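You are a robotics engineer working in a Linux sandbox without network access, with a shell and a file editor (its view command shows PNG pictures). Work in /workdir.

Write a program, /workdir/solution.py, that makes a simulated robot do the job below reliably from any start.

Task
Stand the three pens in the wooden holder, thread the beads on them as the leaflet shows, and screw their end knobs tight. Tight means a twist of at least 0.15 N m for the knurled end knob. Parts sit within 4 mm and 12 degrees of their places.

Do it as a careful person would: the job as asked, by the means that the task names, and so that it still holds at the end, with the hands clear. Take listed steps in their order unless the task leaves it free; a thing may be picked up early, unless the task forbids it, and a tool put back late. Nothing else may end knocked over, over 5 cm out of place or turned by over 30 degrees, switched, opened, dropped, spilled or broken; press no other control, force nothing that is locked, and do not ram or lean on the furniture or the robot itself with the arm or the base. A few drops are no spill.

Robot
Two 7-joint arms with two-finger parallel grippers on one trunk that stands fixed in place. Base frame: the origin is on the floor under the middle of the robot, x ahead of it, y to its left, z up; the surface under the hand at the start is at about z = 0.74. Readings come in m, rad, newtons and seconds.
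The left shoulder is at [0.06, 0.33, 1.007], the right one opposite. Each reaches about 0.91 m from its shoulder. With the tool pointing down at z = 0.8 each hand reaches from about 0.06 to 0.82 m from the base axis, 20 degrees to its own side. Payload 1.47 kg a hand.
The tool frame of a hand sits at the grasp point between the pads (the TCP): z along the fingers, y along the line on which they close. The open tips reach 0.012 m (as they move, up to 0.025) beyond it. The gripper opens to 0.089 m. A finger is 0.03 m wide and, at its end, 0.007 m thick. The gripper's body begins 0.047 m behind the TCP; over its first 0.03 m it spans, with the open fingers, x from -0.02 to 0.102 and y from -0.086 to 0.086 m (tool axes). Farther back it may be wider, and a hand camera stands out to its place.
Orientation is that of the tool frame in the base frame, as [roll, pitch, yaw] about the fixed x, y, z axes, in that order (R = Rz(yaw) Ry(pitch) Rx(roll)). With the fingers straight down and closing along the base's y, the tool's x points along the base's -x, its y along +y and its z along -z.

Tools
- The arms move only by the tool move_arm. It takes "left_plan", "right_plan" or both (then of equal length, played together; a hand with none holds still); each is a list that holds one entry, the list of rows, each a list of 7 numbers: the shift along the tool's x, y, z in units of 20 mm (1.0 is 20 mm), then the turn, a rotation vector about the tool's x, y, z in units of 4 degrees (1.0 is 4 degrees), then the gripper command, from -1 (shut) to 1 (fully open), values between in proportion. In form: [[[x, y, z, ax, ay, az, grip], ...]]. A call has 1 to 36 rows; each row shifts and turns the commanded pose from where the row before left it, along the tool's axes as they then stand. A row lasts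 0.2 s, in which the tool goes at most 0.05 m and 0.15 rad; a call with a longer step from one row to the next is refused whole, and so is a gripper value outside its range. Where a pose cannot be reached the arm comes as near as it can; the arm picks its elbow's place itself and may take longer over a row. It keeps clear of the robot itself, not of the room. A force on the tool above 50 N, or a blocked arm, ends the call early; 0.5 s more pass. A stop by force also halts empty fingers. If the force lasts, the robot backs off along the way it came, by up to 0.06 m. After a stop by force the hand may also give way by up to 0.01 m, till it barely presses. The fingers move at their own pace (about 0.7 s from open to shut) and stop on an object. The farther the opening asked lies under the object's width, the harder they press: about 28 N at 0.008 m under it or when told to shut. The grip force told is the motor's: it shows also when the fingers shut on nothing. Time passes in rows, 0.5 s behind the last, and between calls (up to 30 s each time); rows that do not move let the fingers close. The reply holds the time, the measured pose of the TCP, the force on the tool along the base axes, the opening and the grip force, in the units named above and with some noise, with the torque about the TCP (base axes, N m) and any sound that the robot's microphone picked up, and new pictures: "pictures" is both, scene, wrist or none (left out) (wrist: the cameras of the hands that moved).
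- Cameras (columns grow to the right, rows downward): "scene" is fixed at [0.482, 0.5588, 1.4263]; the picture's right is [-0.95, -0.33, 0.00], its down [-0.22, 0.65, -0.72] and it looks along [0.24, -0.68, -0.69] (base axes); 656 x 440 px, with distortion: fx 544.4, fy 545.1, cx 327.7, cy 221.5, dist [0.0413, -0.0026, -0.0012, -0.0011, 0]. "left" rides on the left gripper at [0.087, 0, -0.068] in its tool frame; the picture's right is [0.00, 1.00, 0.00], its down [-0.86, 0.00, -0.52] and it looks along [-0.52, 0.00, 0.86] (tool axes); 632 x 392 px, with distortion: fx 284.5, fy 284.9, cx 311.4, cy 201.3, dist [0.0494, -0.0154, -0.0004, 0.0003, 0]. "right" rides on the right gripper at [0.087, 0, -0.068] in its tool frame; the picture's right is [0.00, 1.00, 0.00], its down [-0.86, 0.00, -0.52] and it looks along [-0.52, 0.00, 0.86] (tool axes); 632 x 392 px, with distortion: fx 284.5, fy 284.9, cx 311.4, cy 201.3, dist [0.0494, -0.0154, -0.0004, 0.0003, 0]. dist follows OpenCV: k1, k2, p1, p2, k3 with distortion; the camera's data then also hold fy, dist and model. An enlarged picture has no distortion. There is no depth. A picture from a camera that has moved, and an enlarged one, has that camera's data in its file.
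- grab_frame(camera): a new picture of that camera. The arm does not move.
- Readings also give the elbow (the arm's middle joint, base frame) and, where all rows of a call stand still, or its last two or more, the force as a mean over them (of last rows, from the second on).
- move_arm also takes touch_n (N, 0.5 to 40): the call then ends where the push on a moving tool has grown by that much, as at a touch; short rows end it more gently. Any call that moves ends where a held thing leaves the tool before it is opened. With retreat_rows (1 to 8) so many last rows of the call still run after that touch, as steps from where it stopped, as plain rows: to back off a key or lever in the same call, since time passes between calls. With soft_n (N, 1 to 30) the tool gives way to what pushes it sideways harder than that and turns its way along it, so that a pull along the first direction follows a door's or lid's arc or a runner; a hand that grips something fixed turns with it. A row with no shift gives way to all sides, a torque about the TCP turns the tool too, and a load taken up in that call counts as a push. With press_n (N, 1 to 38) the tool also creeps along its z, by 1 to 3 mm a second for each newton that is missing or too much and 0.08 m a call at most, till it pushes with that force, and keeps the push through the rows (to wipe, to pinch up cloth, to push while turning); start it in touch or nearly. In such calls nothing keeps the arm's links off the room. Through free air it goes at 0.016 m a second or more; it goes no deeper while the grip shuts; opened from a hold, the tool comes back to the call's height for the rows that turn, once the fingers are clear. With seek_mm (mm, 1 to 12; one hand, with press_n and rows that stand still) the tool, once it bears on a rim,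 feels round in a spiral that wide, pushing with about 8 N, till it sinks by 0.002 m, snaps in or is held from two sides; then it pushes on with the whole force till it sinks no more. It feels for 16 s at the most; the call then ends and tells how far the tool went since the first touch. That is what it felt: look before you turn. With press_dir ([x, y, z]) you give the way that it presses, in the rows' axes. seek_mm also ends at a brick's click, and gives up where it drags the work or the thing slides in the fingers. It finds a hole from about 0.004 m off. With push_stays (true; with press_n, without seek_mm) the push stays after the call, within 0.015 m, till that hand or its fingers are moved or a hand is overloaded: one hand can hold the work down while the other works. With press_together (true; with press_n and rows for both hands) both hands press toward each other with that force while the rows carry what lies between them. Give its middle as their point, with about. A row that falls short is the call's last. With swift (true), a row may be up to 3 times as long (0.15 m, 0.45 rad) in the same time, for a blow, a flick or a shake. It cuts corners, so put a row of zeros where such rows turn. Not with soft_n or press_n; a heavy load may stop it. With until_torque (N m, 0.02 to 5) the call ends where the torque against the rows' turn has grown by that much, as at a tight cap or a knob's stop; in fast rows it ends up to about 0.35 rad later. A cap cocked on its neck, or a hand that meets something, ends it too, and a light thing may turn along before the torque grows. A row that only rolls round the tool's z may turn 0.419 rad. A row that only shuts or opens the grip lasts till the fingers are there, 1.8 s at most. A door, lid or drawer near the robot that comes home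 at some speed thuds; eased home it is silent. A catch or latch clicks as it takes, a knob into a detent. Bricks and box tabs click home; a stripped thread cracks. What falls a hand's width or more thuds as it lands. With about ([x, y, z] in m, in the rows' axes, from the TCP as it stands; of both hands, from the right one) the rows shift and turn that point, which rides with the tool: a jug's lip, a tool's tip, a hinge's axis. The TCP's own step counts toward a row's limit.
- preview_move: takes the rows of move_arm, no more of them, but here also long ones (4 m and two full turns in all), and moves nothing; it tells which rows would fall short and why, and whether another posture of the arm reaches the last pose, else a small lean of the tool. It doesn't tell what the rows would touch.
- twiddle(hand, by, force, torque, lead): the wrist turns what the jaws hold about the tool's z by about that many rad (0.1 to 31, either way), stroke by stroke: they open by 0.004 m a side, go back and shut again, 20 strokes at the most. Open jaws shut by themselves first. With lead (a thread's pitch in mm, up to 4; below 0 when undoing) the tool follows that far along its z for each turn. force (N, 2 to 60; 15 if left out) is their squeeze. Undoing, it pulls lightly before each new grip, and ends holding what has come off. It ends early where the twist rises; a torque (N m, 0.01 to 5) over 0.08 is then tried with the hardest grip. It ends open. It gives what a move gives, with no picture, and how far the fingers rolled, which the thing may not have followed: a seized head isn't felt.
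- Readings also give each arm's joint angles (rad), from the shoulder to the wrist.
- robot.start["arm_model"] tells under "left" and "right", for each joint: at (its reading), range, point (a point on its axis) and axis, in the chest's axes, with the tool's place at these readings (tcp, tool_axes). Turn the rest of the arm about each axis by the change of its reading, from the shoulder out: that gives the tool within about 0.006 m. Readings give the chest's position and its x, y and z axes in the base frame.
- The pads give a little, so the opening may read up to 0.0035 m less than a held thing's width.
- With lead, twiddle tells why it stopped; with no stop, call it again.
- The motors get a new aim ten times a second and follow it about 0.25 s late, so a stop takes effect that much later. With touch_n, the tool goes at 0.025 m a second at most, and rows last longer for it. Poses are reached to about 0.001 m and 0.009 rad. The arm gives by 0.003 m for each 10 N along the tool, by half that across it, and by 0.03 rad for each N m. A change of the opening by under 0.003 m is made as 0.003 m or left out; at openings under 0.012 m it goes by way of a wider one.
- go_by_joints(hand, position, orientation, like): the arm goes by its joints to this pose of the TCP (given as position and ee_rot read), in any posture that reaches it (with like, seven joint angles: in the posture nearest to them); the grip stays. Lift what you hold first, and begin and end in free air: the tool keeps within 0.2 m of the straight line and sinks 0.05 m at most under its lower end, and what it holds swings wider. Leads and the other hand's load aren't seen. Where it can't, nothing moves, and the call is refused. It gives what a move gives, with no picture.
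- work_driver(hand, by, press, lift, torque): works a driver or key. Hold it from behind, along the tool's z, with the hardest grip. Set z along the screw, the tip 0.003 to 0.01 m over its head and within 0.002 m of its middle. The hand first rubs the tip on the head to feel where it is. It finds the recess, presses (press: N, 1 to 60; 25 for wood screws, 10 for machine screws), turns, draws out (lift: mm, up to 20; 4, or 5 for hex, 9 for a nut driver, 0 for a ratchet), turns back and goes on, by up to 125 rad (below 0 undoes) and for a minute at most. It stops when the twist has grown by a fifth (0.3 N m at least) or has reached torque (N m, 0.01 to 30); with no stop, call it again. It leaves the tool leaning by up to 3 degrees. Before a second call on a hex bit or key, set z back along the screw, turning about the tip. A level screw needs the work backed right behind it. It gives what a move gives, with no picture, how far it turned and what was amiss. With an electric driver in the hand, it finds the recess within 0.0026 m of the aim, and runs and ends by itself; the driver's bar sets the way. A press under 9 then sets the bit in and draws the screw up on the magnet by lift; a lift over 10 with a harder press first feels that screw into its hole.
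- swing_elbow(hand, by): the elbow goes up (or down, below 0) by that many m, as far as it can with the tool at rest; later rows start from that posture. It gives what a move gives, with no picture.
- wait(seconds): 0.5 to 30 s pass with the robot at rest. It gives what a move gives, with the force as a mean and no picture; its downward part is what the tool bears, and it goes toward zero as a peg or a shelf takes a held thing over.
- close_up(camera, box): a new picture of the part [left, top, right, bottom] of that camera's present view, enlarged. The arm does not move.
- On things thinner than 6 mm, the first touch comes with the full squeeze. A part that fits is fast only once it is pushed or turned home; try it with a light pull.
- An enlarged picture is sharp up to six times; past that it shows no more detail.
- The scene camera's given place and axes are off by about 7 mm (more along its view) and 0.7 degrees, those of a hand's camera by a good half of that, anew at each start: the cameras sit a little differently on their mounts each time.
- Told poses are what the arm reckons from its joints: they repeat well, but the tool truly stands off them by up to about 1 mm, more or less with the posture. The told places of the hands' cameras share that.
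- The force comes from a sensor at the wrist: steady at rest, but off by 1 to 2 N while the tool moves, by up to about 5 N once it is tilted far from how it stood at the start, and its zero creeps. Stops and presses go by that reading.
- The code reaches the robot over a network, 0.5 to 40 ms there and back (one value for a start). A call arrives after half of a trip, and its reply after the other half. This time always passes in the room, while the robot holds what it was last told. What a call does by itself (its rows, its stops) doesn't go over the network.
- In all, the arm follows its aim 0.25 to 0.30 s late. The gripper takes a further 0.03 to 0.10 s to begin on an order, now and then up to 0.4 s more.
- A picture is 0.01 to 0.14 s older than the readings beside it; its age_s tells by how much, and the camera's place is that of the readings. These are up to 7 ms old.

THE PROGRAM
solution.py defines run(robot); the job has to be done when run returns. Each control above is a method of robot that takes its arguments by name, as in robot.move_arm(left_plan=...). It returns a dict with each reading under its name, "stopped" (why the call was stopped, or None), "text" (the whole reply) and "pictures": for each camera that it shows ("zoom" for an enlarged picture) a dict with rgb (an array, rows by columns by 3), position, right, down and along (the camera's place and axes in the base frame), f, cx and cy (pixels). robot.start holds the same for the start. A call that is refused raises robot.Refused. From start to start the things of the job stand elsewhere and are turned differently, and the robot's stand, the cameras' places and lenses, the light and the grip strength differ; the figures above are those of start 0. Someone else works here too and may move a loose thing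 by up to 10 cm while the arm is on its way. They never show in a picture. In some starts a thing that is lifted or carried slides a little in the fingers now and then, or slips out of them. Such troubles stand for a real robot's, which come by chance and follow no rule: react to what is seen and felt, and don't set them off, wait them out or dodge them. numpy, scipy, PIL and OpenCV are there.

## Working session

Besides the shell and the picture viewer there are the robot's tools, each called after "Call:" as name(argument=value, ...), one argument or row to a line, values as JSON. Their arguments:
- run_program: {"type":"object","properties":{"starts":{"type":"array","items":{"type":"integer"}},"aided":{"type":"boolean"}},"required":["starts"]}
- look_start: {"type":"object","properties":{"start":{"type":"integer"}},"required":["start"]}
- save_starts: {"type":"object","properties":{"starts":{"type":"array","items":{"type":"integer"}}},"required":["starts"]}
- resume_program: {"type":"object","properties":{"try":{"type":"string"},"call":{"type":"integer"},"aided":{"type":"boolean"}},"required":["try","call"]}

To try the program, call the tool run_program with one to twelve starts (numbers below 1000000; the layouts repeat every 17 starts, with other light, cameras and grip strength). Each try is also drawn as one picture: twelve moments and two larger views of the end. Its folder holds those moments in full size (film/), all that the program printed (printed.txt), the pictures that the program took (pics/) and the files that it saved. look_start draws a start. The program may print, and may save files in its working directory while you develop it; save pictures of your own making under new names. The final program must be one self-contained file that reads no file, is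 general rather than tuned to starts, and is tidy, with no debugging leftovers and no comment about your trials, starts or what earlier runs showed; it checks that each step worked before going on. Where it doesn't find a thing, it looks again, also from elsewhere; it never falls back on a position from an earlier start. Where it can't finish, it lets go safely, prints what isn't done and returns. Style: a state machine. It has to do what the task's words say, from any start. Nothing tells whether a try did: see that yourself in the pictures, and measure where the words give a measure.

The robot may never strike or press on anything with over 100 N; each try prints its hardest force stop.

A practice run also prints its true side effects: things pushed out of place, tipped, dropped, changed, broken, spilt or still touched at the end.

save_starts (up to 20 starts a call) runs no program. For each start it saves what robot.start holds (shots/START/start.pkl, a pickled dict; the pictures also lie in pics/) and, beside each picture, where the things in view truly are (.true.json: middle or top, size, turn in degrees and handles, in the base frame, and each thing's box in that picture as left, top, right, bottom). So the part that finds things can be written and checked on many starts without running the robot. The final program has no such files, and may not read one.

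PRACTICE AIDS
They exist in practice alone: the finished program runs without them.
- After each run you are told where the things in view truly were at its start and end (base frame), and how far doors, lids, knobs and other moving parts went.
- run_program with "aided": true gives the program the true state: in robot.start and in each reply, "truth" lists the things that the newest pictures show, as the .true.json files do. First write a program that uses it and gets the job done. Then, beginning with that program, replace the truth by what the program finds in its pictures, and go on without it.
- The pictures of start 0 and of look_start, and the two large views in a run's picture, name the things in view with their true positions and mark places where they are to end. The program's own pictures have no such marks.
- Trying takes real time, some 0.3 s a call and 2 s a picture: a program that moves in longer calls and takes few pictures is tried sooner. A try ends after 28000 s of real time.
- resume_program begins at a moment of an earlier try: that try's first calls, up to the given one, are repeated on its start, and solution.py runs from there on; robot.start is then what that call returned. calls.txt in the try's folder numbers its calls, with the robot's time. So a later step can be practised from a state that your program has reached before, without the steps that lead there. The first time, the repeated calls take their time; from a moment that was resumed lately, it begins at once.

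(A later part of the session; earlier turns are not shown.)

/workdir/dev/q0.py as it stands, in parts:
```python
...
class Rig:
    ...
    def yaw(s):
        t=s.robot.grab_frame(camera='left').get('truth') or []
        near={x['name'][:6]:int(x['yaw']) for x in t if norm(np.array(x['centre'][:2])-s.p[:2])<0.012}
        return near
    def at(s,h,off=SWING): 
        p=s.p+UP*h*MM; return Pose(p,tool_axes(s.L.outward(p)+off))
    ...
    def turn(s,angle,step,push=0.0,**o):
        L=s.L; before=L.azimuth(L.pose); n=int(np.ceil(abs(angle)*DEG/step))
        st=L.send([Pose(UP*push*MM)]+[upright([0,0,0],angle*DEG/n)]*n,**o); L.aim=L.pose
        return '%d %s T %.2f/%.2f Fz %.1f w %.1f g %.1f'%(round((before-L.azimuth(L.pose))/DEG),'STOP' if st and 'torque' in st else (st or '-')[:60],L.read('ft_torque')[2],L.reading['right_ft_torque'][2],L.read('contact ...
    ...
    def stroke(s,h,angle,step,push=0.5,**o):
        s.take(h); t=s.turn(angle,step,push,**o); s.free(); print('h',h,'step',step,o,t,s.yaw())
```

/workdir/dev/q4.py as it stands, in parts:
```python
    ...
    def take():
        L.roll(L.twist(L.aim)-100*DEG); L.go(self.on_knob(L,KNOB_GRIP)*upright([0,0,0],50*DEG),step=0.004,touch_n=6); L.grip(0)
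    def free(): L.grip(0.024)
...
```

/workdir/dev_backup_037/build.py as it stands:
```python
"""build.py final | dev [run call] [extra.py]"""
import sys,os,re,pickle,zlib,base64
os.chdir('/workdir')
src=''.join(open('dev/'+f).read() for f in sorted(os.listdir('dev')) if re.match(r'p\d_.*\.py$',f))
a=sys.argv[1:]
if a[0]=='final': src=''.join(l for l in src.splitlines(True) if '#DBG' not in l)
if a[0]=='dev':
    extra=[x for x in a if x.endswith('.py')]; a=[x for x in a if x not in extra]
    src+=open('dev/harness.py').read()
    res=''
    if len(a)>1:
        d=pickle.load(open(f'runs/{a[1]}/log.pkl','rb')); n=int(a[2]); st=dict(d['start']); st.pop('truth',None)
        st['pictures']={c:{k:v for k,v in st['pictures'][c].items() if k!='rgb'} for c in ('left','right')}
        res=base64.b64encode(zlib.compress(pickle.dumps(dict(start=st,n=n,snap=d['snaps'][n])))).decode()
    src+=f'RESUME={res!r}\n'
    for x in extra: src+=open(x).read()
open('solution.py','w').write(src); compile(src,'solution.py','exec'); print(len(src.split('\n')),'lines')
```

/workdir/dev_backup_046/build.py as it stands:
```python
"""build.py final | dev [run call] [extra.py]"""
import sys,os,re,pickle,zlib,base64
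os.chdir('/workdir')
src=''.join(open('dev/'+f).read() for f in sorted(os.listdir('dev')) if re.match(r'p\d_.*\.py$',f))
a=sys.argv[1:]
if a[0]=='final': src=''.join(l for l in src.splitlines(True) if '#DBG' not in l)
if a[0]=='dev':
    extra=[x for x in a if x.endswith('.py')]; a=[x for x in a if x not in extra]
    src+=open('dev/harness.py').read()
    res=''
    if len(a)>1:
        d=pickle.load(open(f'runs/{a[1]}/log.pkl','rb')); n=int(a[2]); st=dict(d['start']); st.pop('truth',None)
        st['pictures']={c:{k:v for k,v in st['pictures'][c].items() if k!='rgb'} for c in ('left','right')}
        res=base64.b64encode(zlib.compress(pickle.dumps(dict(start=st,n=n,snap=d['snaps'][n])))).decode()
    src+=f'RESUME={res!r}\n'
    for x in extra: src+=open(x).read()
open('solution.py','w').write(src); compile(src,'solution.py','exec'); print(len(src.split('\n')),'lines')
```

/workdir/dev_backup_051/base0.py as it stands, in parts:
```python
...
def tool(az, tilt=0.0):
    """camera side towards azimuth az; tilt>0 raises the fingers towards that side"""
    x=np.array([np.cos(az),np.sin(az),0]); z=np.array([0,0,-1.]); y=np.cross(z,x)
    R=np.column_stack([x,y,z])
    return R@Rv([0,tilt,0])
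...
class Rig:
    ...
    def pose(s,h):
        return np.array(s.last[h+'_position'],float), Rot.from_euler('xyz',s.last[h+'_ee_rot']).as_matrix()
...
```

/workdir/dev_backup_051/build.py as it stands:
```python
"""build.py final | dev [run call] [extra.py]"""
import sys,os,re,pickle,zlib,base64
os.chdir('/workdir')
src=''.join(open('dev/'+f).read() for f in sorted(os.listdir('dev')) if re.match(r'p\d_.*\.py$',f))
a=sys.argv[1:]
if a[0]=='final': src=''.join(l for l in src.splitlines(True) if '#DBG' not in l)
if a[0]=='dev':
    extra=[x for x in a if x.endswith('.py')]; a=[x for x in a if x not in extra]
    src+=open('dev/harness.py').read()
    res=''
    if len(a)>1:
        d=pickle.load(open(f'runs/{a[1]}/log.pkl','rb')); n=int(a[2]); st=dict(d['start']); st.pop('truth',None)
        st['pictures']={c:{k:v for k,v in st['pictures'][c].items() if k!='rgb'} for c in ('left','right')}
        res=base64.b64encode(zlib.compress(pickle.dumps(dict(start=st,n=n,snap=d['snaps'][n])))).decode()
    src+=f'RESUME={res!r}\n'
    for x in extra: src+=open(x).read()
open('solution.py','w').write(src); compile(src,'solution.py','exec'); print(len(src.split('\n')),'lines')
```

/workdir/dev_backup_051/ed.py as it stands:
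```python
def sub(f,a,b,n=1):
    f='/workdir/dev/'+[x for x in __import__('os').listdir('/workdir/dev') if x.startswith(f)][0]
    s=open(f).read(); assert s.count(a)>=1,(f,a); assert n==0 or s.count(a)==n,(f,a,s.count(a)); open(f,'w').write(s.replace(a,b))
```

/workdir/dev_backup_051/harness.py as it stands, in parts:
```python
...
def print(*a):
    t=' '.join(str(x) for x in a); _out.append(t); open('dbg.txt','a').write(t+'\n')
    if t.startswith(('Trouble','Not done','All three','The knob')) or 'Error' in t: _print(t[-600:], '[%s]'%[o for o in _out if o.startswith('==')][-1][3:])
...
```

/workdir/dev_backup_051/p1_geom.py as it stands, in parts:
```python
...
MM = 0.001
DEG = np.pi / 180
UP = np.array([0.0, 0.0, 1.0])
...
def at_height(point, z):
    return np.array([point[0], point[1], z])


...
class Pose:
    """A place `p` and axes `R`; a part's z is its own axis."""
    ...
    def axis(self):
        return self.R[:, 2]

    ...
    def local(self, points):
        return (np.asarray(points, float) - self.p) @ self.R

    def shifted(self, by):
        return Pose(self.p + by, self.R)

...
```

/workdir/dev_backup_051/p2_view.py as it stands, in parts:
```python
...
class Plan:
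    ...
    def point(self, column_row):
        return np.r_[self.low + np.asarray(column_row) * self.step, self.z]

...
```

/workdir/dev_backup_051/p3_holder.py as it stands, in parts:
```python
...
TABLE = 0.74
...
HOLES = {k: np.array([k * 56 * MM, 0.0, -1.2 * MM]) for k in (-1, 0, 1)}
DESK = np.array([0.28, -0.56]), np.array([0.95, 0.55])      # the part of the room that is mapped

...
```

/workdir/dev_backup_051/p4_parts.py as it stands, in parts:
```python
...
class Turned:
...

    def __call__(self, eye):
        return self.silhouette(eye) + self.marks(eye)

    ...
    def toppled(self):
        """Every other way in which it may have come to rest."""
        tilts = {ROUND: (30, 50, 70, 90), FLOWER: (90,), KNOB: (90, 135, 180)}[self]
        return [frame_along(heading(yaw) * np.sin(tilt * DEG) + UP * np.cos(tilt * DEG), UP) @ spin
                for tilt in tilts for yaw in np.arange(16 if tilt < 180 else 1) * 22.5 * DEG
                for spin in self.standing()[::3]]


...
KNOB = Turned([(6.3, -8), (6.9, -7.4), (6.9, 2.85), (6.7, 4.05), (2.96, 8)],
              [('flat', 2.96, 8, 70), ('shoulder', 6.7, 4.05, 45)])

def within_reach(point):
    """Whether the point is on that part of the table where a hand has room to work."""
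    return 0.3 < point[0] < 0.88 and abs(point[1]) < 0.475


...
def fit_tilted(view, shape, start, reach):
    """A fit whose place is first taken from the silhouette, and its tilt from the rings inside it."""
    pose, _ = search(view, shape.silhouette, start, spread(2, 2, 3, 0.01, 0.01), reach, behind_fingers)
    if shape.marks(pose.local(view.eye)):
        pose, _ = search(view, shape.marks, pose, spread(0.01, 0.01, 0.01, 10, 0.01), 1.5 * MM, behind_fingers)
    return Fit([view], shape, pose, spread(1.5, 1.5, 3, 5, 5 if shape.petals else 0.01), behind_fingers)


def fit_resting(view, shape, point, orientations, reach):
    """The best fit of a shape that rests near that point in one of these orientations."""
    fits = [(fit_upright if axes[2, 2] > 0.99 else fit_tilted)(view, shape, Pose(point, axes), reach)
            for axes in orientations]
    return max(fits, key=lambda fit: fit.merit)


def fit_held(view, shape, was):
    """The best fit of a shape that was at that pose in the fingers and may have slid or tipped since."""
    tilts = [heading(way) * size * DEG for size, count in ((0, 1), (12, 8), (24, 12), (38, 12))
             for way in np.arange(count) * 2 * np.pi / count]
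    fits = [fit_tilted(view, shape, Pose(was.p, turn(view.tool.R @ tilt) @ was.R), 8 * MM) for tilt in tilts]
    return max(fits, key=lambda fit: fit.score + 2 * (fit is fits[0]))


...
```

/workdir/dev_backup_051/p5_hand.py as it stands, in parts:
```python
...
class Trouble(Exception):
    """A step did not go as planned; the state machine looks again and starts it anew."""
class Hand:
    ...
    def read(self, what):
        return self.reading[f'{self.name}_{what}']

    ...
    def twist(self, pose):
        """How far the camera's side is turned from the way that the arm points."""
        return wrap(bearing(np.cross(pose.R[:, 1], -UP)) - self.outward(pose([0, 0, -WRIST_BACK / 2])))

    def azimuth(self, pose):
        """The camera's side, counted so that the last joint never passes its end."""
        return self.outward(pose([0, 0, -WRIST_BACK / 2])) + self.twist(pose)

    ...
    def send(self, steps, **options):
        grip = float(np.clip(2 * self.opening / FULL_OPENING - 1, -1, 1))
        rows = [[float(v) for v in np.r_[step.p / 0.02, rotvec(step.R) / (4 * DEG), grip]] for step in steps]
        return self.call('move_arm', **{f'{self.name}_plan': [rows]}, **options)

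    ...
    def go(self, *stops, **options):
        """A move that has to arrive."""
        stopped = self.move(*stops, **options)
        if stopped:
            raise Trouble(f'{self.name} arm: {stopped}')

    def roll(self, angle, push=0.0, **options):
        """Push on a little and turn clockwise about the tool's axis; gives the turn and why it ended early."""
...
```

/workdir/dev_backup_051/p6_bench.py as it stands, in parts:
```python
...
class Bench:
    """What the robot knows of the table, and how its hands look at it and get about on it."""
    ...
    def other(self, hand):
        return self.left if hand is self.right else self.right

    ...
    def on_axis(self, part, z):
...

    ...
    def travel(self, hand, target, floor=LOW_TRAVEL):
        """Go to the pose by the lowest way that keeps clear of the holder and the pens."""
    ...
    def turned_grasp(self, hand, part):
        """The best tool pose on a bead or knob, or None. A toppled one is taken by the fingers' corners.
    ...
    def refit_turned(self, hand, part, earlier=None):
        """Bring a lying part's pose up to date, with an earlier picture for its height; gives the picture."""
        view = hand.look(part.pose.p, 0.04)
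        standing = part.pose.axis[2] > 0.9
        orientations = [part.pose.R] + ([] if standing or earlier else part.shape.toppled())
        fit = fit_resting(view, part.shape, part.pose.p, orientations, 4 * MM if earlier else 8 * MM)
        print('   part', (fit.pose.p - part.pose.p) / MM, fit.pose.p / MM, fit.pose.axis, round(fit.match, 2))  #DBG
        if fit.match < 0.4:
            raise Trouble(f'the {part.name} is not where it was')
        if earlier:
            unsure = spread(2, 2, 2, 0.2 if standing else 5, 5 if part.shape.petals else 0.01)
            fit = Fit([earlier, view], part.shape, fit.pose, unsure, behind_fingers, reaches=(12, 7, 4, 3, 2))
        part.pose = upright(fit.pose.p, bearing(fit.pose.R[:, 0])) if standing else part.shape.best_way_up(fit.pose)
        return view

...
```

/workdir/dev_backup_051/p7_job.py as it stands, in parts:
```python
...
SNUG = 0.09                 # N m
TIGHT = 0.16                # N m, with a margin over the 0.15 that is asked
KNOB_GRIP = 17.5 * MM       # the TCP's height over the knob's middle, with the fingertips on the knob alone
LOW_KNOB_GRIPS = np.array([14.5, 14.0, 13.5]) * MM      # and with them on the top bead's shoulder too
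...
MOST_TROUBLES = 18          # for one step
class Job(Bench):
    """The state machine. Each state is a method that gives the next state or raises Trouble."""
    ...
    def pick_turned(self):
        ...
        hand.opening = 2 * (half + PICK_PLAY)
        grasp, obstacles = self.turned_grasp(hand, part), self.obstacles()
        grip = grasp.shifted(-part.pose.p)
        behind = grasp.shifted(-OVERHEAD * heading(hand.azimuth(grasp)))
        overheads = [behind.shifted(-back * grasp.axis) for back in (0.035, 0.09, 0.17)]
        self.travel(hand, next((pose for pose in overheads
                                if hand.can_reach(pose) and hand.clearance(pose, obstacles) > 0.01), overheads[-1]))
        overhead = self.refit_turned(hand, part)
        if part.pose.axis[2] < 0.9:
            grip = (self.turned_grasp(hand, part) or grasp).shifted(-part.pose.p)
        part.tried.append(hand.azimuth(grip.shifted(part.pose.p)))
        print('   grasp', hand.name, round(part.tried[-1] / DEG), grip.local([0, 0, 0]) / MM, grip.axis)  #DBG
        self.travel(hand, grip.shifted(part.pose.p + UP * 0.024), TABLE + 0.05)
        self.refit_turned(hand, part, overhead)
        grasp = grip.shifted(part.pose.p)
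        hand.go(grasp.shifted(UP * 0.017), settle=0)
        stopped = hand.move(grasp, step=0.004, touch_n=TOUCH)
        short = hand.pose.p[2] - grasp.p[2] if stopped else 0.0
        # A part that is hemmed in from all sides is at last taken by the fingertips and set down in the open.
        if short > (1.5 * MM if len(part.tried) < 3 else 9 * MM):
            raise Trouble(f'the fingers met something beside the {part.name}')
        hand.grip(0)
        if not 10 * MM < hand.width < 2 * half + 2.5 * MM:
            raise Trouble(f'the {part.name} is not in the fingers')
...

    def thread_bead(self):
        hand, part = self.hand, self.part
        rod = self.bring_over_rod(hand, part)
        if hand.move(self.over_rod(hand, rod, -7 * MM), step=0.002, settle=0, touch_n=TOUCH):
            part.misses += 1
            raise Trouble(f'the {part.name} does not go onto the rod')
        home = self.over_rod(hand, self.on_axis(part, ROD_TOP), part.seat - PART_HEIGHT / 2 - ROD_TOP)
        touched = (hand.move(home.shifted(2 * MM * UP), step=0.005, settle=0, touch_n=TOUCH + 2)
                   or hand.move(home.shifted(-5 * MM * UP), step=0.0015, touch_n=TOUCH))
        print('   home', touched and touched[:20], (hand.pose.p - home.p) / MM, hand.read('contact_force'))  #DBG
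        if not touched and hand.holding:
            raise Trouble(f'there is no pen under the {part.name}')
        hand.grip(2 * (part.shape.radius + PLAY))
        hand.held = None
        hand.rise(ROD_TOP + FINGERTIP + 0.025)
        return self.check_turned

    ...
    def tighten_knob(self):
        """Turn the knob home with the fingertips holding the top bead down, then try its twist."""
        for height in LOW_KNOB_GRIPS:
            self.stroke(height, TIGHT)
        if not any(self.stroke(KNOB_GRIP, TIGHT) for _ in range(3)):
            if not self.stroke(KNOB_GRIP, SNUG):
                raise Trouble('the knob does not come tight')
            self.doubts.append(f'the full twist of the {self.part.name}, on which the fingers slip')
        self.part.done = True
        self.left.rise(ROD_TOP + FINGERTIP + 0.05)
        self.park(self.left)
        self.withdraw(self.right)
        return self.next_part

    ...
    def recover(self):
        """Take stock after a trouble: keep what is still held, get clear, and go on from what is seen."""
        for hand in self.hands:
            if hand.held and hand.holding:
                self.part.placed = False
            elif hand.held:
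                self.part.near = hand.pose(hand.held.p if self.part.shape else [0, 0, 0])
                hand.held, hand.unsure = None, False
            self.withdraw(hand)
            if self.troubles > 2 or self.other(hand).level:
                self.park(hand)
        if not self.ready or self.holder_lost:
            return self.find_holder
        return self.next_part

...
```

```bash
cd /workdir && cat dev/ed.py && cat > /tmp/e1.py <<'EOF'
exec(open('dev/ed.py').read())
sub('p3',"DESK = np.array([0.28, -0.56])","DESK = np.array([0.22, -0.56])")
sub('p4',"return 0.3 < point[0] < 0.88","return 0.245 < point[0] < 0.88")
sub('p4',"""              [('flat', 2.96, 8, 70), ('shoulder', 6.7, 4.05, 45)])""",
"""              [('flat', 2.96, 8, 70), ('shoulder', 6.7, 4.05, 45), ('foot', 6.1, -8, 75), ('mouth', 3.05, -8, 70)])""")
sub('p4',"""    def __call__(self, eye):
        return self.silhouette""","""    def either_way_up(self, axes):
        \"\"\"These axes and, for a knob, the reverse: only a close look tells its bore from its top.\"\"\"
        return [axes, axes * [1, -1, -1]] if self is KNOB else [axes]

    def __call__(self, eye):
        return self.silhouette""")
sub('p4',"""    fits = [fit_tilted(view, shape, Pose(was.p, turn(view.tool.R @ tilt) @ was.R), 8 * MM) for tilt in tilts]
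""","""    orientations = shape.either_way_up(was.R) + [turn(view.tool.R @ tilt) @ was.R for tilt in tilts]
    fits = [fit_tilted(view, shape, Pose(was.p, axes), 8 * MM) for axes in orientations]
""")
sub('p4',"for size, count in ((0, 1), (12, 8), (24, 12), (38, 12))","for size, count in ((12, 8), (24, 12), (38, 12))")
sub('p6',"""        standing = part.pose.axis[2] > 0.9
        orientations = [part.pose.R] + ([] if standing or earlier else part.shape.toppled())
        fit = fit_resting(view, part.shape, part.pose.p, orientations, 4 * MM if earlier else 8 * MM)
""","""        on_end = abs(part.pose.axis[2]) > 0.9
        if earlier:
            orientations = part.shape.either_way_up(part.pose.R)
        else:
            orientations = [part.pose.R] + ([] if on_end else part.shape.toppled())
        fit = fit_resting(view, part.shape, part.pose.p, orientations, 4 * MM if earlier else 8 * MM)
        standing = on_end and fit.pose.axis[2] > 0
""")
sub('p7',"""        if part.pose.axis[2] < 0.9:
            grip = (self.turned_grasp(hand, part) or grasp).shifted(-part.pose.p)
        part.tried.append(hand.azimuth(grip.shifted(part.pose.p)))
        print('   grasp', hand.name, round(part.tried[-1] / DEG), grip.local([0, 0, 0]) / MM, grip.axis)  #DBG
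        self.travel(hand, grip.shifted(part.pose.p + UP * 0.024), TABLE + 0.05)
        self.refit_turned(hand, part, overhead)
        grasp = grip.shifted(part.pose.p)
""","""        for _ in range(2):
            expected = part.pose.axis
            if expected[2] < 0.9:
                grip = (self.turned_grasp(hand, part) or grasp).shifted(-part.pose.p)
            part.tried.append(hand.azimuth(grip.shifted(part.pose.p)))
            print('   grasp', hand.name, round(part.tried[-1] / DEG), grip.local([0, 0, 0]) / MM, grip.axis)  #DBG
            self.travel(hand, grip.shifted(part.pose.p + UP * 0.024), TABLE + 0.05)
            self.refit_turned(hand, part, overhead)
            if part.shape is not KNOB or part.pose.axis @ expected > 0:
                break
            part.tried.pop()
        grasp = grip.shifted(part.pose.p)
""")
sub('p7',"""    def thread_bead(self):
""","""    def missed_rod(self):
        \"\"\"The trouble with a part that does not go on. After each third miss it is set down and taken anew.\"\"\"
        self.part.misses += 1
        self.hand.unsure = self.part.misses % 3 == 0
        return Trouble(f'the {self.part.name} does not go onto its rod')

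    def thread_bead(self):
""")
sub('p7',"""            part.misses += 1
            raise Trouble(f'the {part.name} does not go onto the rod')
""","""            raise self.missed_rod()
""")
sub('p7',"""            part.misses += 1
            raise Trouble('the knob does not go onto the rod')
""","""            raise self.missed_rod()
""")
sub('p7',"""            if self.troubles > 2 or self.other(hand).level:
""","""            if self.troubles > (MOST_TROUBLES / 2 if hand.held else 2) or self.other(hand).level:
""")
EOF
python /tmp/e1.py && cat dev/q2.py dev/qb.py dev/q1.py
```

```text
def sub(f,a,b,n=1):
    f='/workdir/dev/'+[x for x in __import__('os').listdir('/workdir/dev') if x.startswith(f)][0]
    s=open(f).read(); assert s.count(a)>=1,(f,a); assert n==0 or s.count(a)==n,(f,a,s.count(a)); open(f,'w').write(s.replace(a,b))
def run(robot):
    g=Rig(robot); L=g.L
    g.stroke(17.5,100,0.41)
    g.stroke(17.5,-60,0.41,0); g.stroke(17.5,-60,0.41,0,until_torque=0.09)
    g.stroke(17.5,200,0.41,until_torque=0.09)
    for h in (14.5,14,13.5): g.stroke(h,300,0.41)
    g.stroke(17.5,-60,0.41,0); g.stroke(17.5,-60,0.41,0,until_torque=0.09)
    for k in range(3): g.stroke(17.5,300,0.41,until_torque=0.15)
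    for h,push in ((29.5,5),(29.5,7),(28.5,5),(28.5,7)):
        for T in (0.15,0.17,0.19):
            g.take(h); w=L.width; L.send([Pose(UP*push*MM/2)]*2); L.aim=L.pose; a=(round(w/MM,1),round(L.width/MM,1),L.read('contact_force')[2])
            t=g.turn(40,0.08,0.0,until_torque=T); L.send([Pose(-UP*push*MM/2)]*2); L.aim=L.pose; g.free(); print('cone',h,push,T,a,t)
            if 'STOP' not in t: break
    print(g.yaw())
"""qb.py RUNWITHLOG q1.py : standalone rig build"""
import sys,os,re,pickle,zlib,base64
os.chdir('/workdir')
src=''.join(open('dev/'+f).read() for f in sorted(os.listdir('dev')) if re.match(r'p\d_.*\.py$',f))
src=''.join(l for l in src.splitlines(True) if '#DBG' not in l)
st=dict(pickle.load(open(sys.argv[1],'rb'))); st.pop('truth',None)
st['pictures']={c:{k:v for k,v in st['pictures'][c].items() if k!='rgb'} for c in ('left','right')}
src+='START=%r\n'%base64.b64encode(zlib.compress(pickle.dumps(st))).decode()
for x in ['dev/q0.py']+sys.argv[2:]: src+=open(x).read()
open('solution.py','w').write(src); compile(src,'solution.py','exec')
def run(robot):
    g=Rig(robot); L=g.L
    print(g.p,g.yaw(),L.reading['right_ft_torque'])
    for h in (14.5,14,13.5): g.stroke(h,300,0.41,until_torque=0.16)
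    for h in (14,13.5,13,12.5): g.stroke(h,120,0.41)
    for T in (0.13,0.15,0.17): g.stroke(14,30,0.04,until_torque=T)
    for T in (0.13,0.15,0.17): g.stroke(17.5,30,0.04,until_torque=T)
    for h in (14,17.5):
        g.take(h); L.call('twiddle',hand='left',by=4.0,force=60,torque=0.3); L.aim=L.pose; L.opening=0.024
        print('twiddle',h,[l for l in L.reading['text'].split('\n') if not l.startswith(('left','right_','chest','clock'))],g.yaw())
    for h in (14,17.5,14): g.stroke(h,200,1.2,swift=True) if False else None
    for h in (14,17.5,14):
        try: g.stroke(h,200,0.9,swift=True)
        except Trouble as e: print(e); g.free()
```

```bash
cd /workdir && cat dev/q0.py; cat runs/059_start3013/printed.txt | head -20
```

```text
np.set_printoptions(precision=3, suppress=True, linewidth=200)
class Rig:
    def __init__(s, robot):
        s.robot=robot
        import pickle,zlib,base64
        st=pickle.loads(zlib.decompress(base64.b64decode(START)))
        for c in ('left','right'): st['pictures'][c]['rgb']=np.zeros((392,632,3),np.uint8)
        class R:
            start=st; Refused=robot.Refused
            def __getattr__(_,n): return getattr(robot,n)
        r=R(); s.L,s.R=Hand(r,'left'),Hand(r,'right')
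        w=robot.wait(seconds=0.5)
        for h in (s.L,s.R): h.reading=w; h.aim=h.pose
        s.L.opening=2*(KNOB.radius+PLAY); s.R.opening=0
        s.seat=STACK_FOOT+3.5*PART_HEIGHT; s.p=at_height(s.L.pose.p,s.seat)
    def yaw(s):
        t=s.robot.grab_frame(camera='left').get('truth') or []
        near={x['name'][:6]:int(x['yaw']) for x in t if norm(np.array(x['centre'][:2])-s.p[:2])<0.012}
        return near
    def at(s,h,off=SWING): 
        p=s.p+UP*h*MM; return Pose(p,tool_axes(s.L.outward(p)+off))
    def take(s,h):
        L=s.L; L.roll(L.twist(L.aim)-SWING); L.go(s.at(h),step=0.004,touch_n=6); L.grip(0)
    def turn(s,angle,step,push=0.0,**o):
        L=s.L; before=L.azimuth(L.pose); n=int(np.ceil(abs(angle)*DEG/step))
        st=L.send([Pose(UP*push*MM)]+[upright([0,0,0],angle*DEG/n)]*n,**o); L.aim=L.pose
        return '%d %s T %.2f/%.2f Fz %.1f w %.1f g %.1f'%(round((before-L.azimuth(L.pose))/DEG),'STOP' if st and 'torque' in st else (st or '-')[:60],L.read('ft_torque')[2],L.reading['right_ft_torque'][2],L.read('contact_force')[2],L.width/MM,L.read('grasp_force'))
    def free(s): s.L.grip(2*(KNOB.radius+PLAY))
    def stroke(s,h,angle,step,push=0.5,**o):
        s.take(h); t=s.turn(angle,step,push,**o); s.free(); print('h',h,'step',step,o,t,s.yaw())
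h 17.5 step 0.41 {} 100 - T 0.03/-0.16 Fz 0.7 w 13.7 g 28.0 {'pink b': -103, 'white ': -51, 'red fl': -129, 'yellow': -24, 'knurle': -6}
h 17.5 step 0.41 {} 300 - T -0.09/-0.06 Fz 1.0 w 13.7 g 27.8 {'pink b': -103, 'white ': -51, 'red fl': -129, 'yellow': -24, 'knurle': 29}
Traceback (most recent call last):
  File "solution.py", line 2115, in run
    g.stroke(17.5,-60,0.41,0); g.stroke(17.5,-60,0.41,0,until_torque=0.09)
                               ~~~~~~~~^^^^^^^^^^^^^^^^^^^^^^^^^^^^^^^^^^^
  File "solution.py", line 2111, in stroke
    s.take(h); t=s.turn(angle,step,push,**o); s.free(); print('h',h,'step',step,o,t,s.yaw())
    ~~~~~~^^^
  File "solution.py", line 2104, in take
    L=s.L; L.roll(L.twist(L.aim)-SWING); L.go(s.at(h),step=0.004,touch_n=6); L.grip(0)
                                         ~~~~^^^^^^^^^^^^^^^^^^^^^^^^^^^^^^
  File "solution.py", line 1024, in go
    raise Trouble(f'{self.name} arm: {stopped}')
<run_path>.Trouble: left arm: the pose is out of reach
```

```bash
cd /workdir && cat > dev/q2.py <<'EOF'
def run(robot):
    g=Rig(robot); L=g.L
    def undo(h=17.5):
        L.roll(L.twist(L.aim)-30*DEG); L.go(g.at(h,30*DEG),step=0.004,touch_n=6); L.grip(0)
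        a=g.turn(-60,0.2); g.free(); y=g.yaw().get('knurle'); L.grip(0)
        b=g.turn(60,0.2,until_torque=0.09); g.free(); print('undo',a,y,'| redo',b,g.yaw().get('knurle'))
    def cone():
        for h,push in ((29.5,5),(29.5,7),(28.5,5),(28.5,7)):
            for T in (0.13,0.15,0.17,0.19):
                g.take(h); w=L.width; L.send([Pose(UP*push*MM/2)]*2); L.aim=L.pose; a=(round(w/MM,1),round(L.width/MM,1),L.read('contact_force')[2])
                t=g.turn(40,0.08,0.0,until_torque=T); L.send([Pose(-UP*push*MM/2)]*2); L.aim=L.pose; g.free(); print('cone',h,push,T,a,t,g.yaw().get('knurle'))
                if 'STOP' not in t: break
    g.stroke(17.5,100,0.41)
    undo()
    g.stroke(17.5,200,0.41,until_torque=0.09)
    for h in (14.5,14,13.5): g.stroke(h,300,0.41)
    undo()
    for k in range(3): g.stroke(17.5,300,0.41,until_torque=0.15)
    cone()
    undo()
    print(g.yaw())
EOF
python dev/qb.py shots/4/start.pkl dev/q2.py
```

```text
(no output)
```

Call:
resume_program(
  try="051_start3013",
  call=451,
  aided=true,
)

```text
start 3013: the program ran to its end; ended at 770 s after 128 calls; force stops 0; side effects: beading pen pink is still touched; picture: runs/060_start3013/film.png
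truly, at the start (base frame, m): wooden pen holder middle [0.662, 0.021, 0.761], turned 88.0 degrees; pink bead pen middle [0.65, 0.226, 0.758], turned -2.0 degrees; white round bead middle [0.637, -0.208, 0.752], turned -89.0 degrees; red flower bead middle [0.575, -0.118, 0.752], turned -89.0 degrees; yellow round bead middle [0.697, -0.253, 0.752], turned -89.0 degrees; teal bead pen middle [0.648, 0.17, 0.758], turned -2.0 degrees; orange round bead middle [0.577, -0.255, 0.752], turned -89.0 degrees; white flower bead middle [0.696, -0.162, 0.752], turned -89.0 degrees; blue round bead middle [0.635, -0.116, 0.752], turned -89.0 degrees; purple bead pen middle [0.652, 0.282, 0.758], turned -2.0 degrees; green round bead middle [0.576, -0.163, 0.752], turned -89.0 degrees; yellow flower bead middle [0.637, -0.255, 0.752], turned -89.0 degrees; pink round bead middle [0.695, -0.115, 0.752], turned -89.0 degrees; knurled end knob middle [0.55, 0.286, 0.752], turned 88.0 degrees; knurled end knob middle [0.548, 0.23, 0.752], turned 88.0 degrees; knurled end knob middle [0.546, 0.174, 0.752], turned 88.0 degrees
truly, at the end (base frame, m): wooden pen holder middle [0.413, 0.02, 0.761], turned 16.0 degrees; pink bead pen middle [0.359, 0.004, 0.816], turned -103.0 degrees; white round bead middle [0.359, 0.004, 0.84], turned -52.0 degrees; red flower bead middle [0.359, 0.003, 0.856], turned -135.0 degrees; yellow round bead middle [0.359, 0.003, 0.872], turned -31.0 degrees; teal bead pen middle [0.413, 0.019, 0.816], turned -104.0 degrees; orange round bead middle [0.414, 0.018, 0.84], turned -77.0 degrees; white flower bead middle [0.414, 0.018, 0.856], turned -74.0 degrees; blue round bead middle [0.414, 0.018, 0.872], turned -174.0 degrees; purple bead pen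 middle [0.466, 0.036, 0.816], turned -104.0 degrees; green round bead middle [0.466, 0.036, 0.84], turned -83.0 degrees; yellow flower bead middle [0.466, 0.037, 0.856], turned -74.0 degrees; pink round bead middle [0.466, 0.038, 0.872], turned -158.0 degrees; knurled end knob middle [0.359, 0.003, 0.888], turned 102.0 degrees; knurled end knob middle [0.548, 0.23, 0.752], turned 88.0 degrees; knurled end knob middle [0.546, 0.174, 0.752], turned 88.0 degrees
h 17.5 step 0.41 {} 100 - T 0.07/-0.17 Fz 1.1 w 13.7 g 27.3 {'pink b': -103, 'white ': -51, 'red fl': -129, 'yellow': -24, 'knurle': -6}
undo -60 - T -0.08/-0.05 Fz 0.6 w 13.7 g 27.5 31 | redo 3 STOP T -0.04/-0.05 Fz 0.7 w 13.7 g 28.1 28
h 17.5 step 0.41 {'until_torque': 0.09} 4 STOP T -0.08/-0.06 Fz 0.4 w 13.7 g 27.2 {'pink b': -103, 'white ': -51, 'red fl': -128, 'yellow': -24, 'knurle': 21}
h 14.5 step 0.41 {} 300 - T 0.06/-0.17 Fz 0.5 w 13.7 g 28.2 {'pink b': -103, 'white ': -51, 'red fl': -132, 'yellow': -28, 'knurle': 160}
h 14 step 0.41 {} 300 - T 0.08/-0.23 Fz 3.4 w 13.7 g 27.9 {'pink b': -103, 'white ': -52, 'red fl': -134, 'yellow': -30, 'knurle': 102}
h 13.5 step 0.41 {} 300 - T 0.07/-0.23 Fz 4.4 w 13.7 g 27.6 {'pink b': -103, 'white ': -52, 'red fl': -134, 'yellow': -30, 'knurle': 102}
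undo -60 - T -0.11/-0.03 Fz 0.7 w 13.7 g 27.6 102 | redo 1 STOP T -0.07/-0.04 Fz 0.5 w 13.7 g 27.2 102
h 17.5 step 0.41 {'until_torque': 0.15} 300 - T 0.06/-0.22 Fz 0.7 w 13.7 g 27.8 {'pink b': -103, 'white ': -52, 'red fl': -134, 'yellow': -30, 'knurle': 102}
h 17.5 step 0.41 {'until_torque': 0.15} 15 STOP T -0.11/-0.03 Fz 0.8 w 13.7 g 28.0 {'pink b': -103, 'white ': -52, 'red fl': -134, 'yellow': -30, 'knurle': 102}
h 17.5 step 0.41 {'until_torque': 0.15} 224 STOP T -0.10/-0.02 Fz 0.6 w 13.7 g 27.3 {'pink b': -104, 'white ': -52, 'red fl': -135, 'yellow': -31, 'knurle': 102}
cone 29.5 5 0.13 (0.0, 0.0, 15.6) 40 - T 0.05/-0.20 Fz 14.9 w 0.0 g 22.0 102
cone 29.5 7 0.13 (12.7, 12.7, 13.8) 13 STOP T -0.05/-0.11 Fz 1.6 w 12.7 g 27.9 102
cone 29.5 7 0.15 (0.0, 0.0, 11.1) 40 - T 0.03/-0.18 Fz 10.2 w 0.0 g 22.0 102
cone 28.5 5 0.13 (0.0, 0.0, 14.6) 40 - T 0.03/-0.17 Fz 13.9 w 0.0 g 21.7 102
cone 28.5 7 0.13 (13.7, 13.7, 13.3) 14 STOP T -0.06/-0.07 Fz 1.0 w 13.7 g 28.0 101
cone 28.5 7 0.15 (0.0, 0.0, 12.8) 40 - T 0.01/-0.19 Fz 12.4 w 0.0 g 22.1 101
undo -60 - T -0.11/-0.04 Fz 0.7 w 14.1 g 28.1 102 | redo 1 STOP T -0.09/-0.05 Fz 0.7 w 14.1 g 28.0 102
{'pink b': -103, 'white ': -52, 'red fl': -135, 'yellow': -31, 'knurle': 102}
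```

```bash
cd /workdir && grep -n "either_way_up\|missed_rod" dev/p*.py | head && cat > /tmp/e2.py <<'EOF'
exec(open('dev/ed.py').read())
sub('p7',"""TIGHT = 0.16                # N m, with a margin over the 0.15 that is asked
""","""TIGHT = 0.15                # N m
MOST_TWIST = 0.3            # N m; the fingers slip on a knob before this
""")
sub('p7',"""        for height in LOW_KNOB_GRIPS:
            self.stroke(height, TIGHT)
        if not any(self.stroke(KNOB_GRIP, TIGHT) for _ in range(3)):
""","""        for height in LOW_KNOB_GRIPS:
            self.stroke(height, MOST_TWIST)
        if not any(self.stroke(KNOB_GRIP, TIGHT) for _ in range(5)):
""")
EOF
python /tmp/e2.py
cat > dev/x10.py <<'EOF'

DEV_TROUBLES=200; DEV_CLOCK=6000
_init=Job.__init__
def init(self,robot):
    _init(self,robot)
    for p in self.parts: p.done = 'bead' in p.name
Job.__init__=init
Job.off_the_beads=lambda s,h,p:0.0
def _done(self):
    _p2('ON',self.part.name,'troubles',self.troubles); self.part.done=True; return self.next_part
Job.hold_pen=_done
_count={}; _rng=None; _mirror=[False]
def _flip():
    KNOB.surface=KNOB.surface*[1,1,-1]; KNOB.rings=[(n,r,-z,w) for n,r,z,w in KNOB.rings]; _mirror[0]=not _mirror[0]
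_find=Job.find_part
def find_part(self):
    if self.part.shape is KNOB and self.part.hole==0 and 'm' not in _count: _count['m']=1; _flip()
    return _find(self)
Job.find_part=find_part
_bring=Job.bring_over_rod
def _drop_bring(self,hand,part):
    global _rng
    if _rng is None: _rng=np.random.default_rng(int(hand.robot.start['left_position'][2]*1e4))
    if _mirror[0]:
        _flip(); _p2('now upside down, troubles',self.troubles); self.troubles=0; hand.unsure=True; raise Trouble('test drop')
    if part.hole!=0 and _count.get(part.name,0)<2:
        _count[part.name]=_count.get(part.name,0)+1; self.troubles=0
        f=_rng.uniform(0.0,0.8); z=_rng.uniform(0.82,0.93) if f<0.55 else 0.93
        self.travel(hand,Pose(at_height((1-f)*hand.aim.p+f*self.on_axis(part,0),z),hand.aim.R))
        print('   DROP at',hand.pose.p); hand.grip(0.04); hand.grip(0); raise Trouble('test drop')
    return _bring(self,hand,part)
Job.bring_over_rod=_drop_bring
_give=Job.give_up; _skipped=[]
def _skip(self):
    print('Not done: SKIP',self.part.name); _skipped.append(self.part.name); _give(self)
    if _mirror[0]: _flip()
    self.part.done=True
    return self.next_part
Job.give_up=_skip
_look=Bench.lookouts
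Bench.lookouts=lambda s,p: itertools.islice(_look(s,p),10)
_p2=_print
def _print(*a):
    if a[0].startswith('All three') and _skipped: _p2('test ended, skipped',_skipped)
    elif 'test drop' not in a[0]: _p2(*a)
EOF
python dev/build.py dev dev/x10.py
```

```text
dev/p4_parts.py:36:    def either_way_up(self, axes):
dev/p4_parts.py:144:    orientations = shape.either_way_up(was.R) + [turn(view.tool.R @ tilt) @ was.R for tilt in tilts]
dev/p6_bench.py:370:            orientations = part.shape.either_way_up(part.pose.R)
dev/p7_job.py:383:    def missed_rod(self):
dev/p7_job.py:393:            raise self.missed_rod()
dev/p7_job.py:413:            raise self.missed_rod()
2270 lines
```

Call:
run_program(
  starts=[3024,18,22],
  aided=true,
)

```text
start 3024: the program ran to its end; ended at 1499 s after 1154 calls; force stops 0; side effects: none; picture: runs/061_start3024/film.png
truly, at the start (base frame, m): wooden pen holder middle [0.696, 0.073, 0.761], turned 174.0 degrees; pink bead pen middle [0.663, 0.236, 0.758], turned 1.0 degrees; white round bead middle [0.641, -0.213, 0.752], turned -96.0 degrees; red flower bead middle [0.591, -0.116, 0.752], turned -96.0 degrees; yellow round bead middle [0.696, -0.265, 0.752], turned -96.0 degrees; teal bead pen middle [0.664, 0.18, 0.758], turned 1.0 degrees; orange round bead middle [0.577, -0.252, 0.752], turned -96.0 degrees; white flower bead middle [0.706, -0.175, 0.752], turned -96.0 degrees; blue round bead middle [0.651, -0.122, 0.752], turned -96.0 degrees; purple bead pen middle [0.663, 0.292, 0.758], turned 1.0 degrees; green round bead middle [0.587, -0.161, 0.752], turned -96.0 degrees; yellow flower bead middle [0.636, -0.26, 0.752], turned -96.0 degrees; pink round bead middle [0.711, -0.128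, 0.752], turned -96.0 degrees; knurled end knob middle [0.561, 0.291, 0.752], turned 91.0 degrees; knurled end knob middle [0.561, 0.235, 0.752], turned 91.0 degrees; knurled end knob middle [0.562, 0.179, 0.752], turned 91.0 degrees
truly, at the end (base frame, m): wooden pen holder middle [0.412, 0.017, 0.761], turned -164.0 degrees; pink bead pen middle [0.466, 0.033, 0.816], turned -108.0 degrees; white round bead middle [0.641, -0.213, 0.752], turned -96.0 degrees; red flower bead middle [0.591, -0.116, 0.752], turned -96.0 degrees; yellow round bead middle [0.696, -0.265, 0.752], turned -96.0 degrees; teal bead pen middle [0.412, 0.017, 0.816], turned -104.0 degrees; orange round bead middle [0.577, -0.252, 0.752], turned -96.0 degrees; white flower bead middle [0.706, -0.175, 0.752], turned -96.0 degrees; blue round bead middle [0.651, -0.122, 0.752], turned -96.0 degrees; purple bead pen middle [0.358, 0.002, 0.816], turned -104.0 degrees; green round bead middle [0.587, -0.161, 0.752], turned -96.0 degrees; yellow flower bead middle [0.636, -0.26, 0.752], turned -96.0 degrees; pink round bead middle [0.711, -0.128, 0.752], turned -96.0 degrees; knurled end knob middle [0.467, 0.033, 0.892], turned -72.0 degrees; knurled end knob middle [0.496, 0.067, 0.747], turned -169.0 degrees; knurled end knob middle [0.521, -0.002, 0.747], turned 41.0 degrees
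Trouble: the holder was moved. [14 fetch_holder  t=21]
ON knob of the pink pen troubles 1
Trouble: the knob of the teal pen is nowhere in sight and in reach. [233 find_part knob of the teal pen t=335]
Trouble: the knob of the teal pen is not where it was. [433 pick_turned knob of the teal pen t=581]
Trouble: the knob of the teal pen is nowhere in sight and in reach. [439 find_part knob of the teal pen t=598]
Trouble: the knob of the teal pen is nowhere in sight and in reach. [555 find_part knob of the teal pen t=747]
Not done: SKIP knob of the teal pen [664 give_up knob of the teal pen t=880]
Trouble: the knob of the purple pen is nowhere in sight and in reach. [666 find_part knob of the purple pen t=890]
Trouble: the knob of the purple pen is nowhere in sight and in reach. [784 find_part knob of the purple pen t=1038]
Trouble: the knob of the purple pen is nowhere in sight and in reach. [904 find_part knob of the purple pen t=1189]
Trouble: the knob of the purple pen is nowhere in sight and in reach. [1026 find_part knob of the purple pen t=1335]
Not done: SKIP knob of the purple pen [1146 give_up knob of the purple pen t=1478]
test ended, skipped ['knob of the teal pen', 'knob of the purple pen']

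start 18: the program ran to its end; ended at 1951 s after 1441 calls; force stops 0; side effects: none; picture: runs/061_start18/film.png
truly, at the start (base frame, m): wooden pen holder middle [0.66, -0.028, 0.761], turned -13.0 degrees; pink bead pen middle [0.727, 0.181, 0.758], turned 12.0 degrees; white round bead middle [0.703, -0.259, 0.752], turned -84.0 degrees; red flower bead middle [0.634, -0.174, 0.752], turned -84.0 degrees; yellow round bead middle [0.768, -0.298, 0.752], turned -84.0 degrees; teal bead pen middle [0.738, 0.126, 0.758], turned 12.0 degrees; orange round bead middle [0.649, -0.311, 0.752], turned -84.0 degrees; white flower bead middle [0.758, -0.207, 0.752], turned -84.0 degrees; blue round bead middle [0.693, -0.167, 0.752], turned -84.0 degrees; purple bead pen middle [0.715, 0.236, 0.758], turned 12.0 degrees; green round bead middle [0.639, -0.22, 0.752], turned -84.0 degrees; yellow flower bead middle [0.709, -0.305, 0.752], turned -84.0 degrees; pink round bead middle [0.753, -0.16, 0.752], turned -84.0 degrees; knurled end knob middle [0.615, 0.215, 0.752], turned 102.0 degrees; knurled end knob middle [0.627, 0.16, 0.752], turned 102.0 degrees; knurled end knob middle [0.639, 0.105, 0.752], turned 102.0 degrees
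truly, at the end (base frame, m): wooden pen holder middle [0.416, 0.015, 0.761], turned 17.0 degrees; pink bead pen middle [0.361, -0.001, 0.816], turned -103.0 degrees; white round bead middle [0.703, -0.259, 0.752], turned -84.0 degrees; red flower bead middle [0.634, -0.174, 0.752], turned -84.0 degrees; yellow round bead middle [0.768, -0.298, 0.752], turned -84.0 degrees; teal bead pen middle [0.415, 0.015, 0.816], turned -103.0 degrees; orange round bead middle [0.649, -0.311, 0.752], turned -84.0 degrees; white flower bead middle [0.758, -0.207, 0.752], turned -84.0 degrees; blue round bead middle [0.693, -0.167, 0.752], turned -84.0 degrees; purple bead pen middle [0.469, 0.032, 0.816], turned -103.0 degrees; green round bead middle [0.639, -0.22, 0.752], turned -84.0 degrees; yellow flower bead middle [0.709, -0.305, 0.752], turned -84.0 degrees; pink round bead middle [0.753, -0.16, 0.752], turned -84.0 degrees; knurled end knob middle [0.355, 0.029, 0.789], turned -19.0 degrees; knurled end knob middle [0.37, 0.178, 0.747], turned -84.0 degrees; knurled end knob middle [0.359, -0.002, 0.892], turned -52.0 degrees
ON knob of the pink pen troubles 1
Trouble: the knob of the teal pen is not where it was. [331 pick_turned knob of the teal pen t=457]
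Trouble: the knob of the teal pen is not where it was. [342 pick_turned knob of the teal pen t=481]
Trouble: the knob of the teal pen is not where it was. [457 pick_turned knob of the teal pen t=625]
Trouble: the knob of the teal pen is not where it was. [472 pick_turned knob of the teal pen t=643]
Trouble: the knob of the teal pen is not where it was. [586 pick_turned knob of the teal pen t=799]
Trouble: the knob of the teal pen is not where it was. [700 pick_turned knob of the teal pen t=955]
Trouble: the knob of the teal pen is not where it was. [711 pick_turned knob of the teal pen t=978]
Trouble: the knob of the teal pen is not where it was. [722 pick_turned knob of the teal pen t=996]
Trouble: the knob of the teal pen is not where it was. [839 pick_turned knob of the teal pen t=1142]
Trouble: the knob of the teal pen is not where it was. [866 pick_turned knob of the teal pen t=1194]
Trouble: the knob of the teal pen is not where it was. [877 pick_turned knob of the teal pen t=1212]
Trouble: the knob of the teal pen is not where it was. [888 pick_turned knob of the teal pen t=1229]
Trouble: the knob of the teal pen is not where it was. [899 pick_turned knob of the teal pen t=1248]
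Trouble: the knob of the teal pen is not where it was. [928 pick_turned knob of the teal pen t=1297]
Trouble: the knob of the teal pen is not where it was. [939 pick_turned knob of the teal pen t=1313]
Trouble: the knob of the teal pen is not where it was. [950 pick_turned knob of the teal pen t=1330]
Trouble: the knob of the teal pen is not where it was. [961 pick_turned knob of the teal pen t=1346]
Not done: SKIP knob of the teal pen [963 give_up knob of the teal pen t=1351]
Trouble: the knob of the purple pen is nowhere in sight and in reach. [965 find_part knob of the purple pen t=1354]
Trouble: the knob of the purple pen is nowhere in sight and in reach. [1082 find_part knob of the purple pen t=1505]
Trouble: the knob of the purple pen is nowhere in sight and in reach. [1200 find_part knob of the purple pen t=1656]
Trouble: the knob of the purple pen is nowhere in sight and in reach. [1318 find_part knob of the purple pen t=1799]
Not done: SKIP knob of the purple pen [1433 give_up knob of the purple pen t=1929]
test ended, skipped ['knob of the teal pen', 'knob of the purple pen']

start 22: the program ran to its end; ended at 1389 s after 1045 calls; force stops 0; side effects: none; picture: runs/061_start22/film.png
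truly, at the start (base frame, m): wooden pen holder middle [0.643, -0.013, 0.761], turned 80.0 degrees; pink bead pen middle [0.64, 0.197, 0.758], turned 0.0 degrees; white round bead middle [0.602, -0.255, 0.752], turned -93.0 degrees; red flower bead middle [0.547, -0.16, 0.752], turned -93.0 degrees; yellow round bead middle [0.659, -0.304, 0.752], turned -93.0 degrees; teal bead pen middle [0.64, 0.141, 0.758], turned 0.0 degrees; orange round bead middle [0.539, -0.297, 0.752], turned -93.0 degrees; white flower bead middle [0.664, -0.213, 0.752], turned -93.0 degrees; blue round bead middle [0.607, -0.163, 0.752], turned -93.0 degrees; purple bead pen middle [0.64, 0.253, 0.758], turned 0.0 degrees; green round bead middle [0.544, -0.205, 0.752], turned -93.0 degrees; yellow flower bead middle [0.599, -0.301, 0.752], turned -93.0 degrees; pink round bead middle [0.667, -0.166, 0.752], turned -93.0 degrees; knurled end knob middle [0.538, 0.253, 0.752], turned 90.0 degrees; knurled end knob middle [0.538, 0.197, 0.752], turned 90.0 degrees; knurled end knob middle [0.538, 0.141, 0.752], turned 90.0 degrees
truly, at the end (base frame, m): wooden pen holder middle [0.416, 0.02, 0.761], turned 16.0 degrees; pink bead pen middle [0.362, 0.004, 0.816], turned -109.0 degrees; white round bead middle [0.602, -0.255, 0.752], turned -93.0 degrees; red flower bead middle [0.547, -0.16, 0.752], turned -93.0 degrees; yellow round bead middle [0.659, -0.304, 0.752], turned -93.0 degrees; teal bead pen middle [0.416, 0.018, 0.816], turned -104.0 degrees; orange round bead middle [0.539, -0.297, 0.752], turned -93.0 degrees; white flower bead middle [0.664, -0.213, 0.752], turned -93.0 degrees; blue round bead middle [0.607, -0.163, 0.752], turned -93.0 degrees; purple bead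 pen middle [0.47, 0.035, 0.816], turned -104.0 degrees; green round bead middle [0.544, -0.205, 0.752], turned -93.0 degrees; yellow flower bead middle [0.599, -0.301, 0.752], turned -93.0 degrees; pink round bead middle [0.667, -0.166, 0.752], turned -93.0 degrees; knurled end knob middle [0.362, 0.004, 0.892], turned -70.0 degrees; knurled end knob middle [0.395, 0.083, 0.747], turned 146.0 degrees; knurled end knob middle [0.372, 0.062, 0.747], turned 55.0 degrees
ON knob of the pink pen troubles 1
Trouble: the knob of the teal pen is nowhere in sight and in reach. [234 find_part knob of the teal pen t=332]
Trouble: the knob of the teal pen is nowhere in sight and in reach. [356 find_part knob of the teal pen t=497]
Trouble: the knob of the teal pen is nowhere in sight and in reach. [476 find_part knob of the teal pen t=651]
Trouble: the knob of the teal pen is not where it was. [645 pick_turned knob of the teal pen t=867]
Not done: SKIP knob of the teal pen [649 give_up knob of the teal pen t=880]
Trouble: the knob of the purple pen is nowhere in sight and in reach. [651 find_part knob of the purple pen t=884]
Trouble: the knob of the purple pen is not where it was. [788 pick_turned knob of the purple pen t=1050]
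Trouble: the knob of the purple pen is nowhere in sight and in reach. [796 find_part knob of the purple pen t=1073]
Trouble: the knob of the purple pen is nowhere in sight and in reach. [920 find_part knob of the purple pen t=1230]
Not done: SKIP knob of the purple pen [1037 give_up knob of the purple pen t=1370]
test ended, skipped ['knob of the teal pen', 'knob of the purple pen']
```

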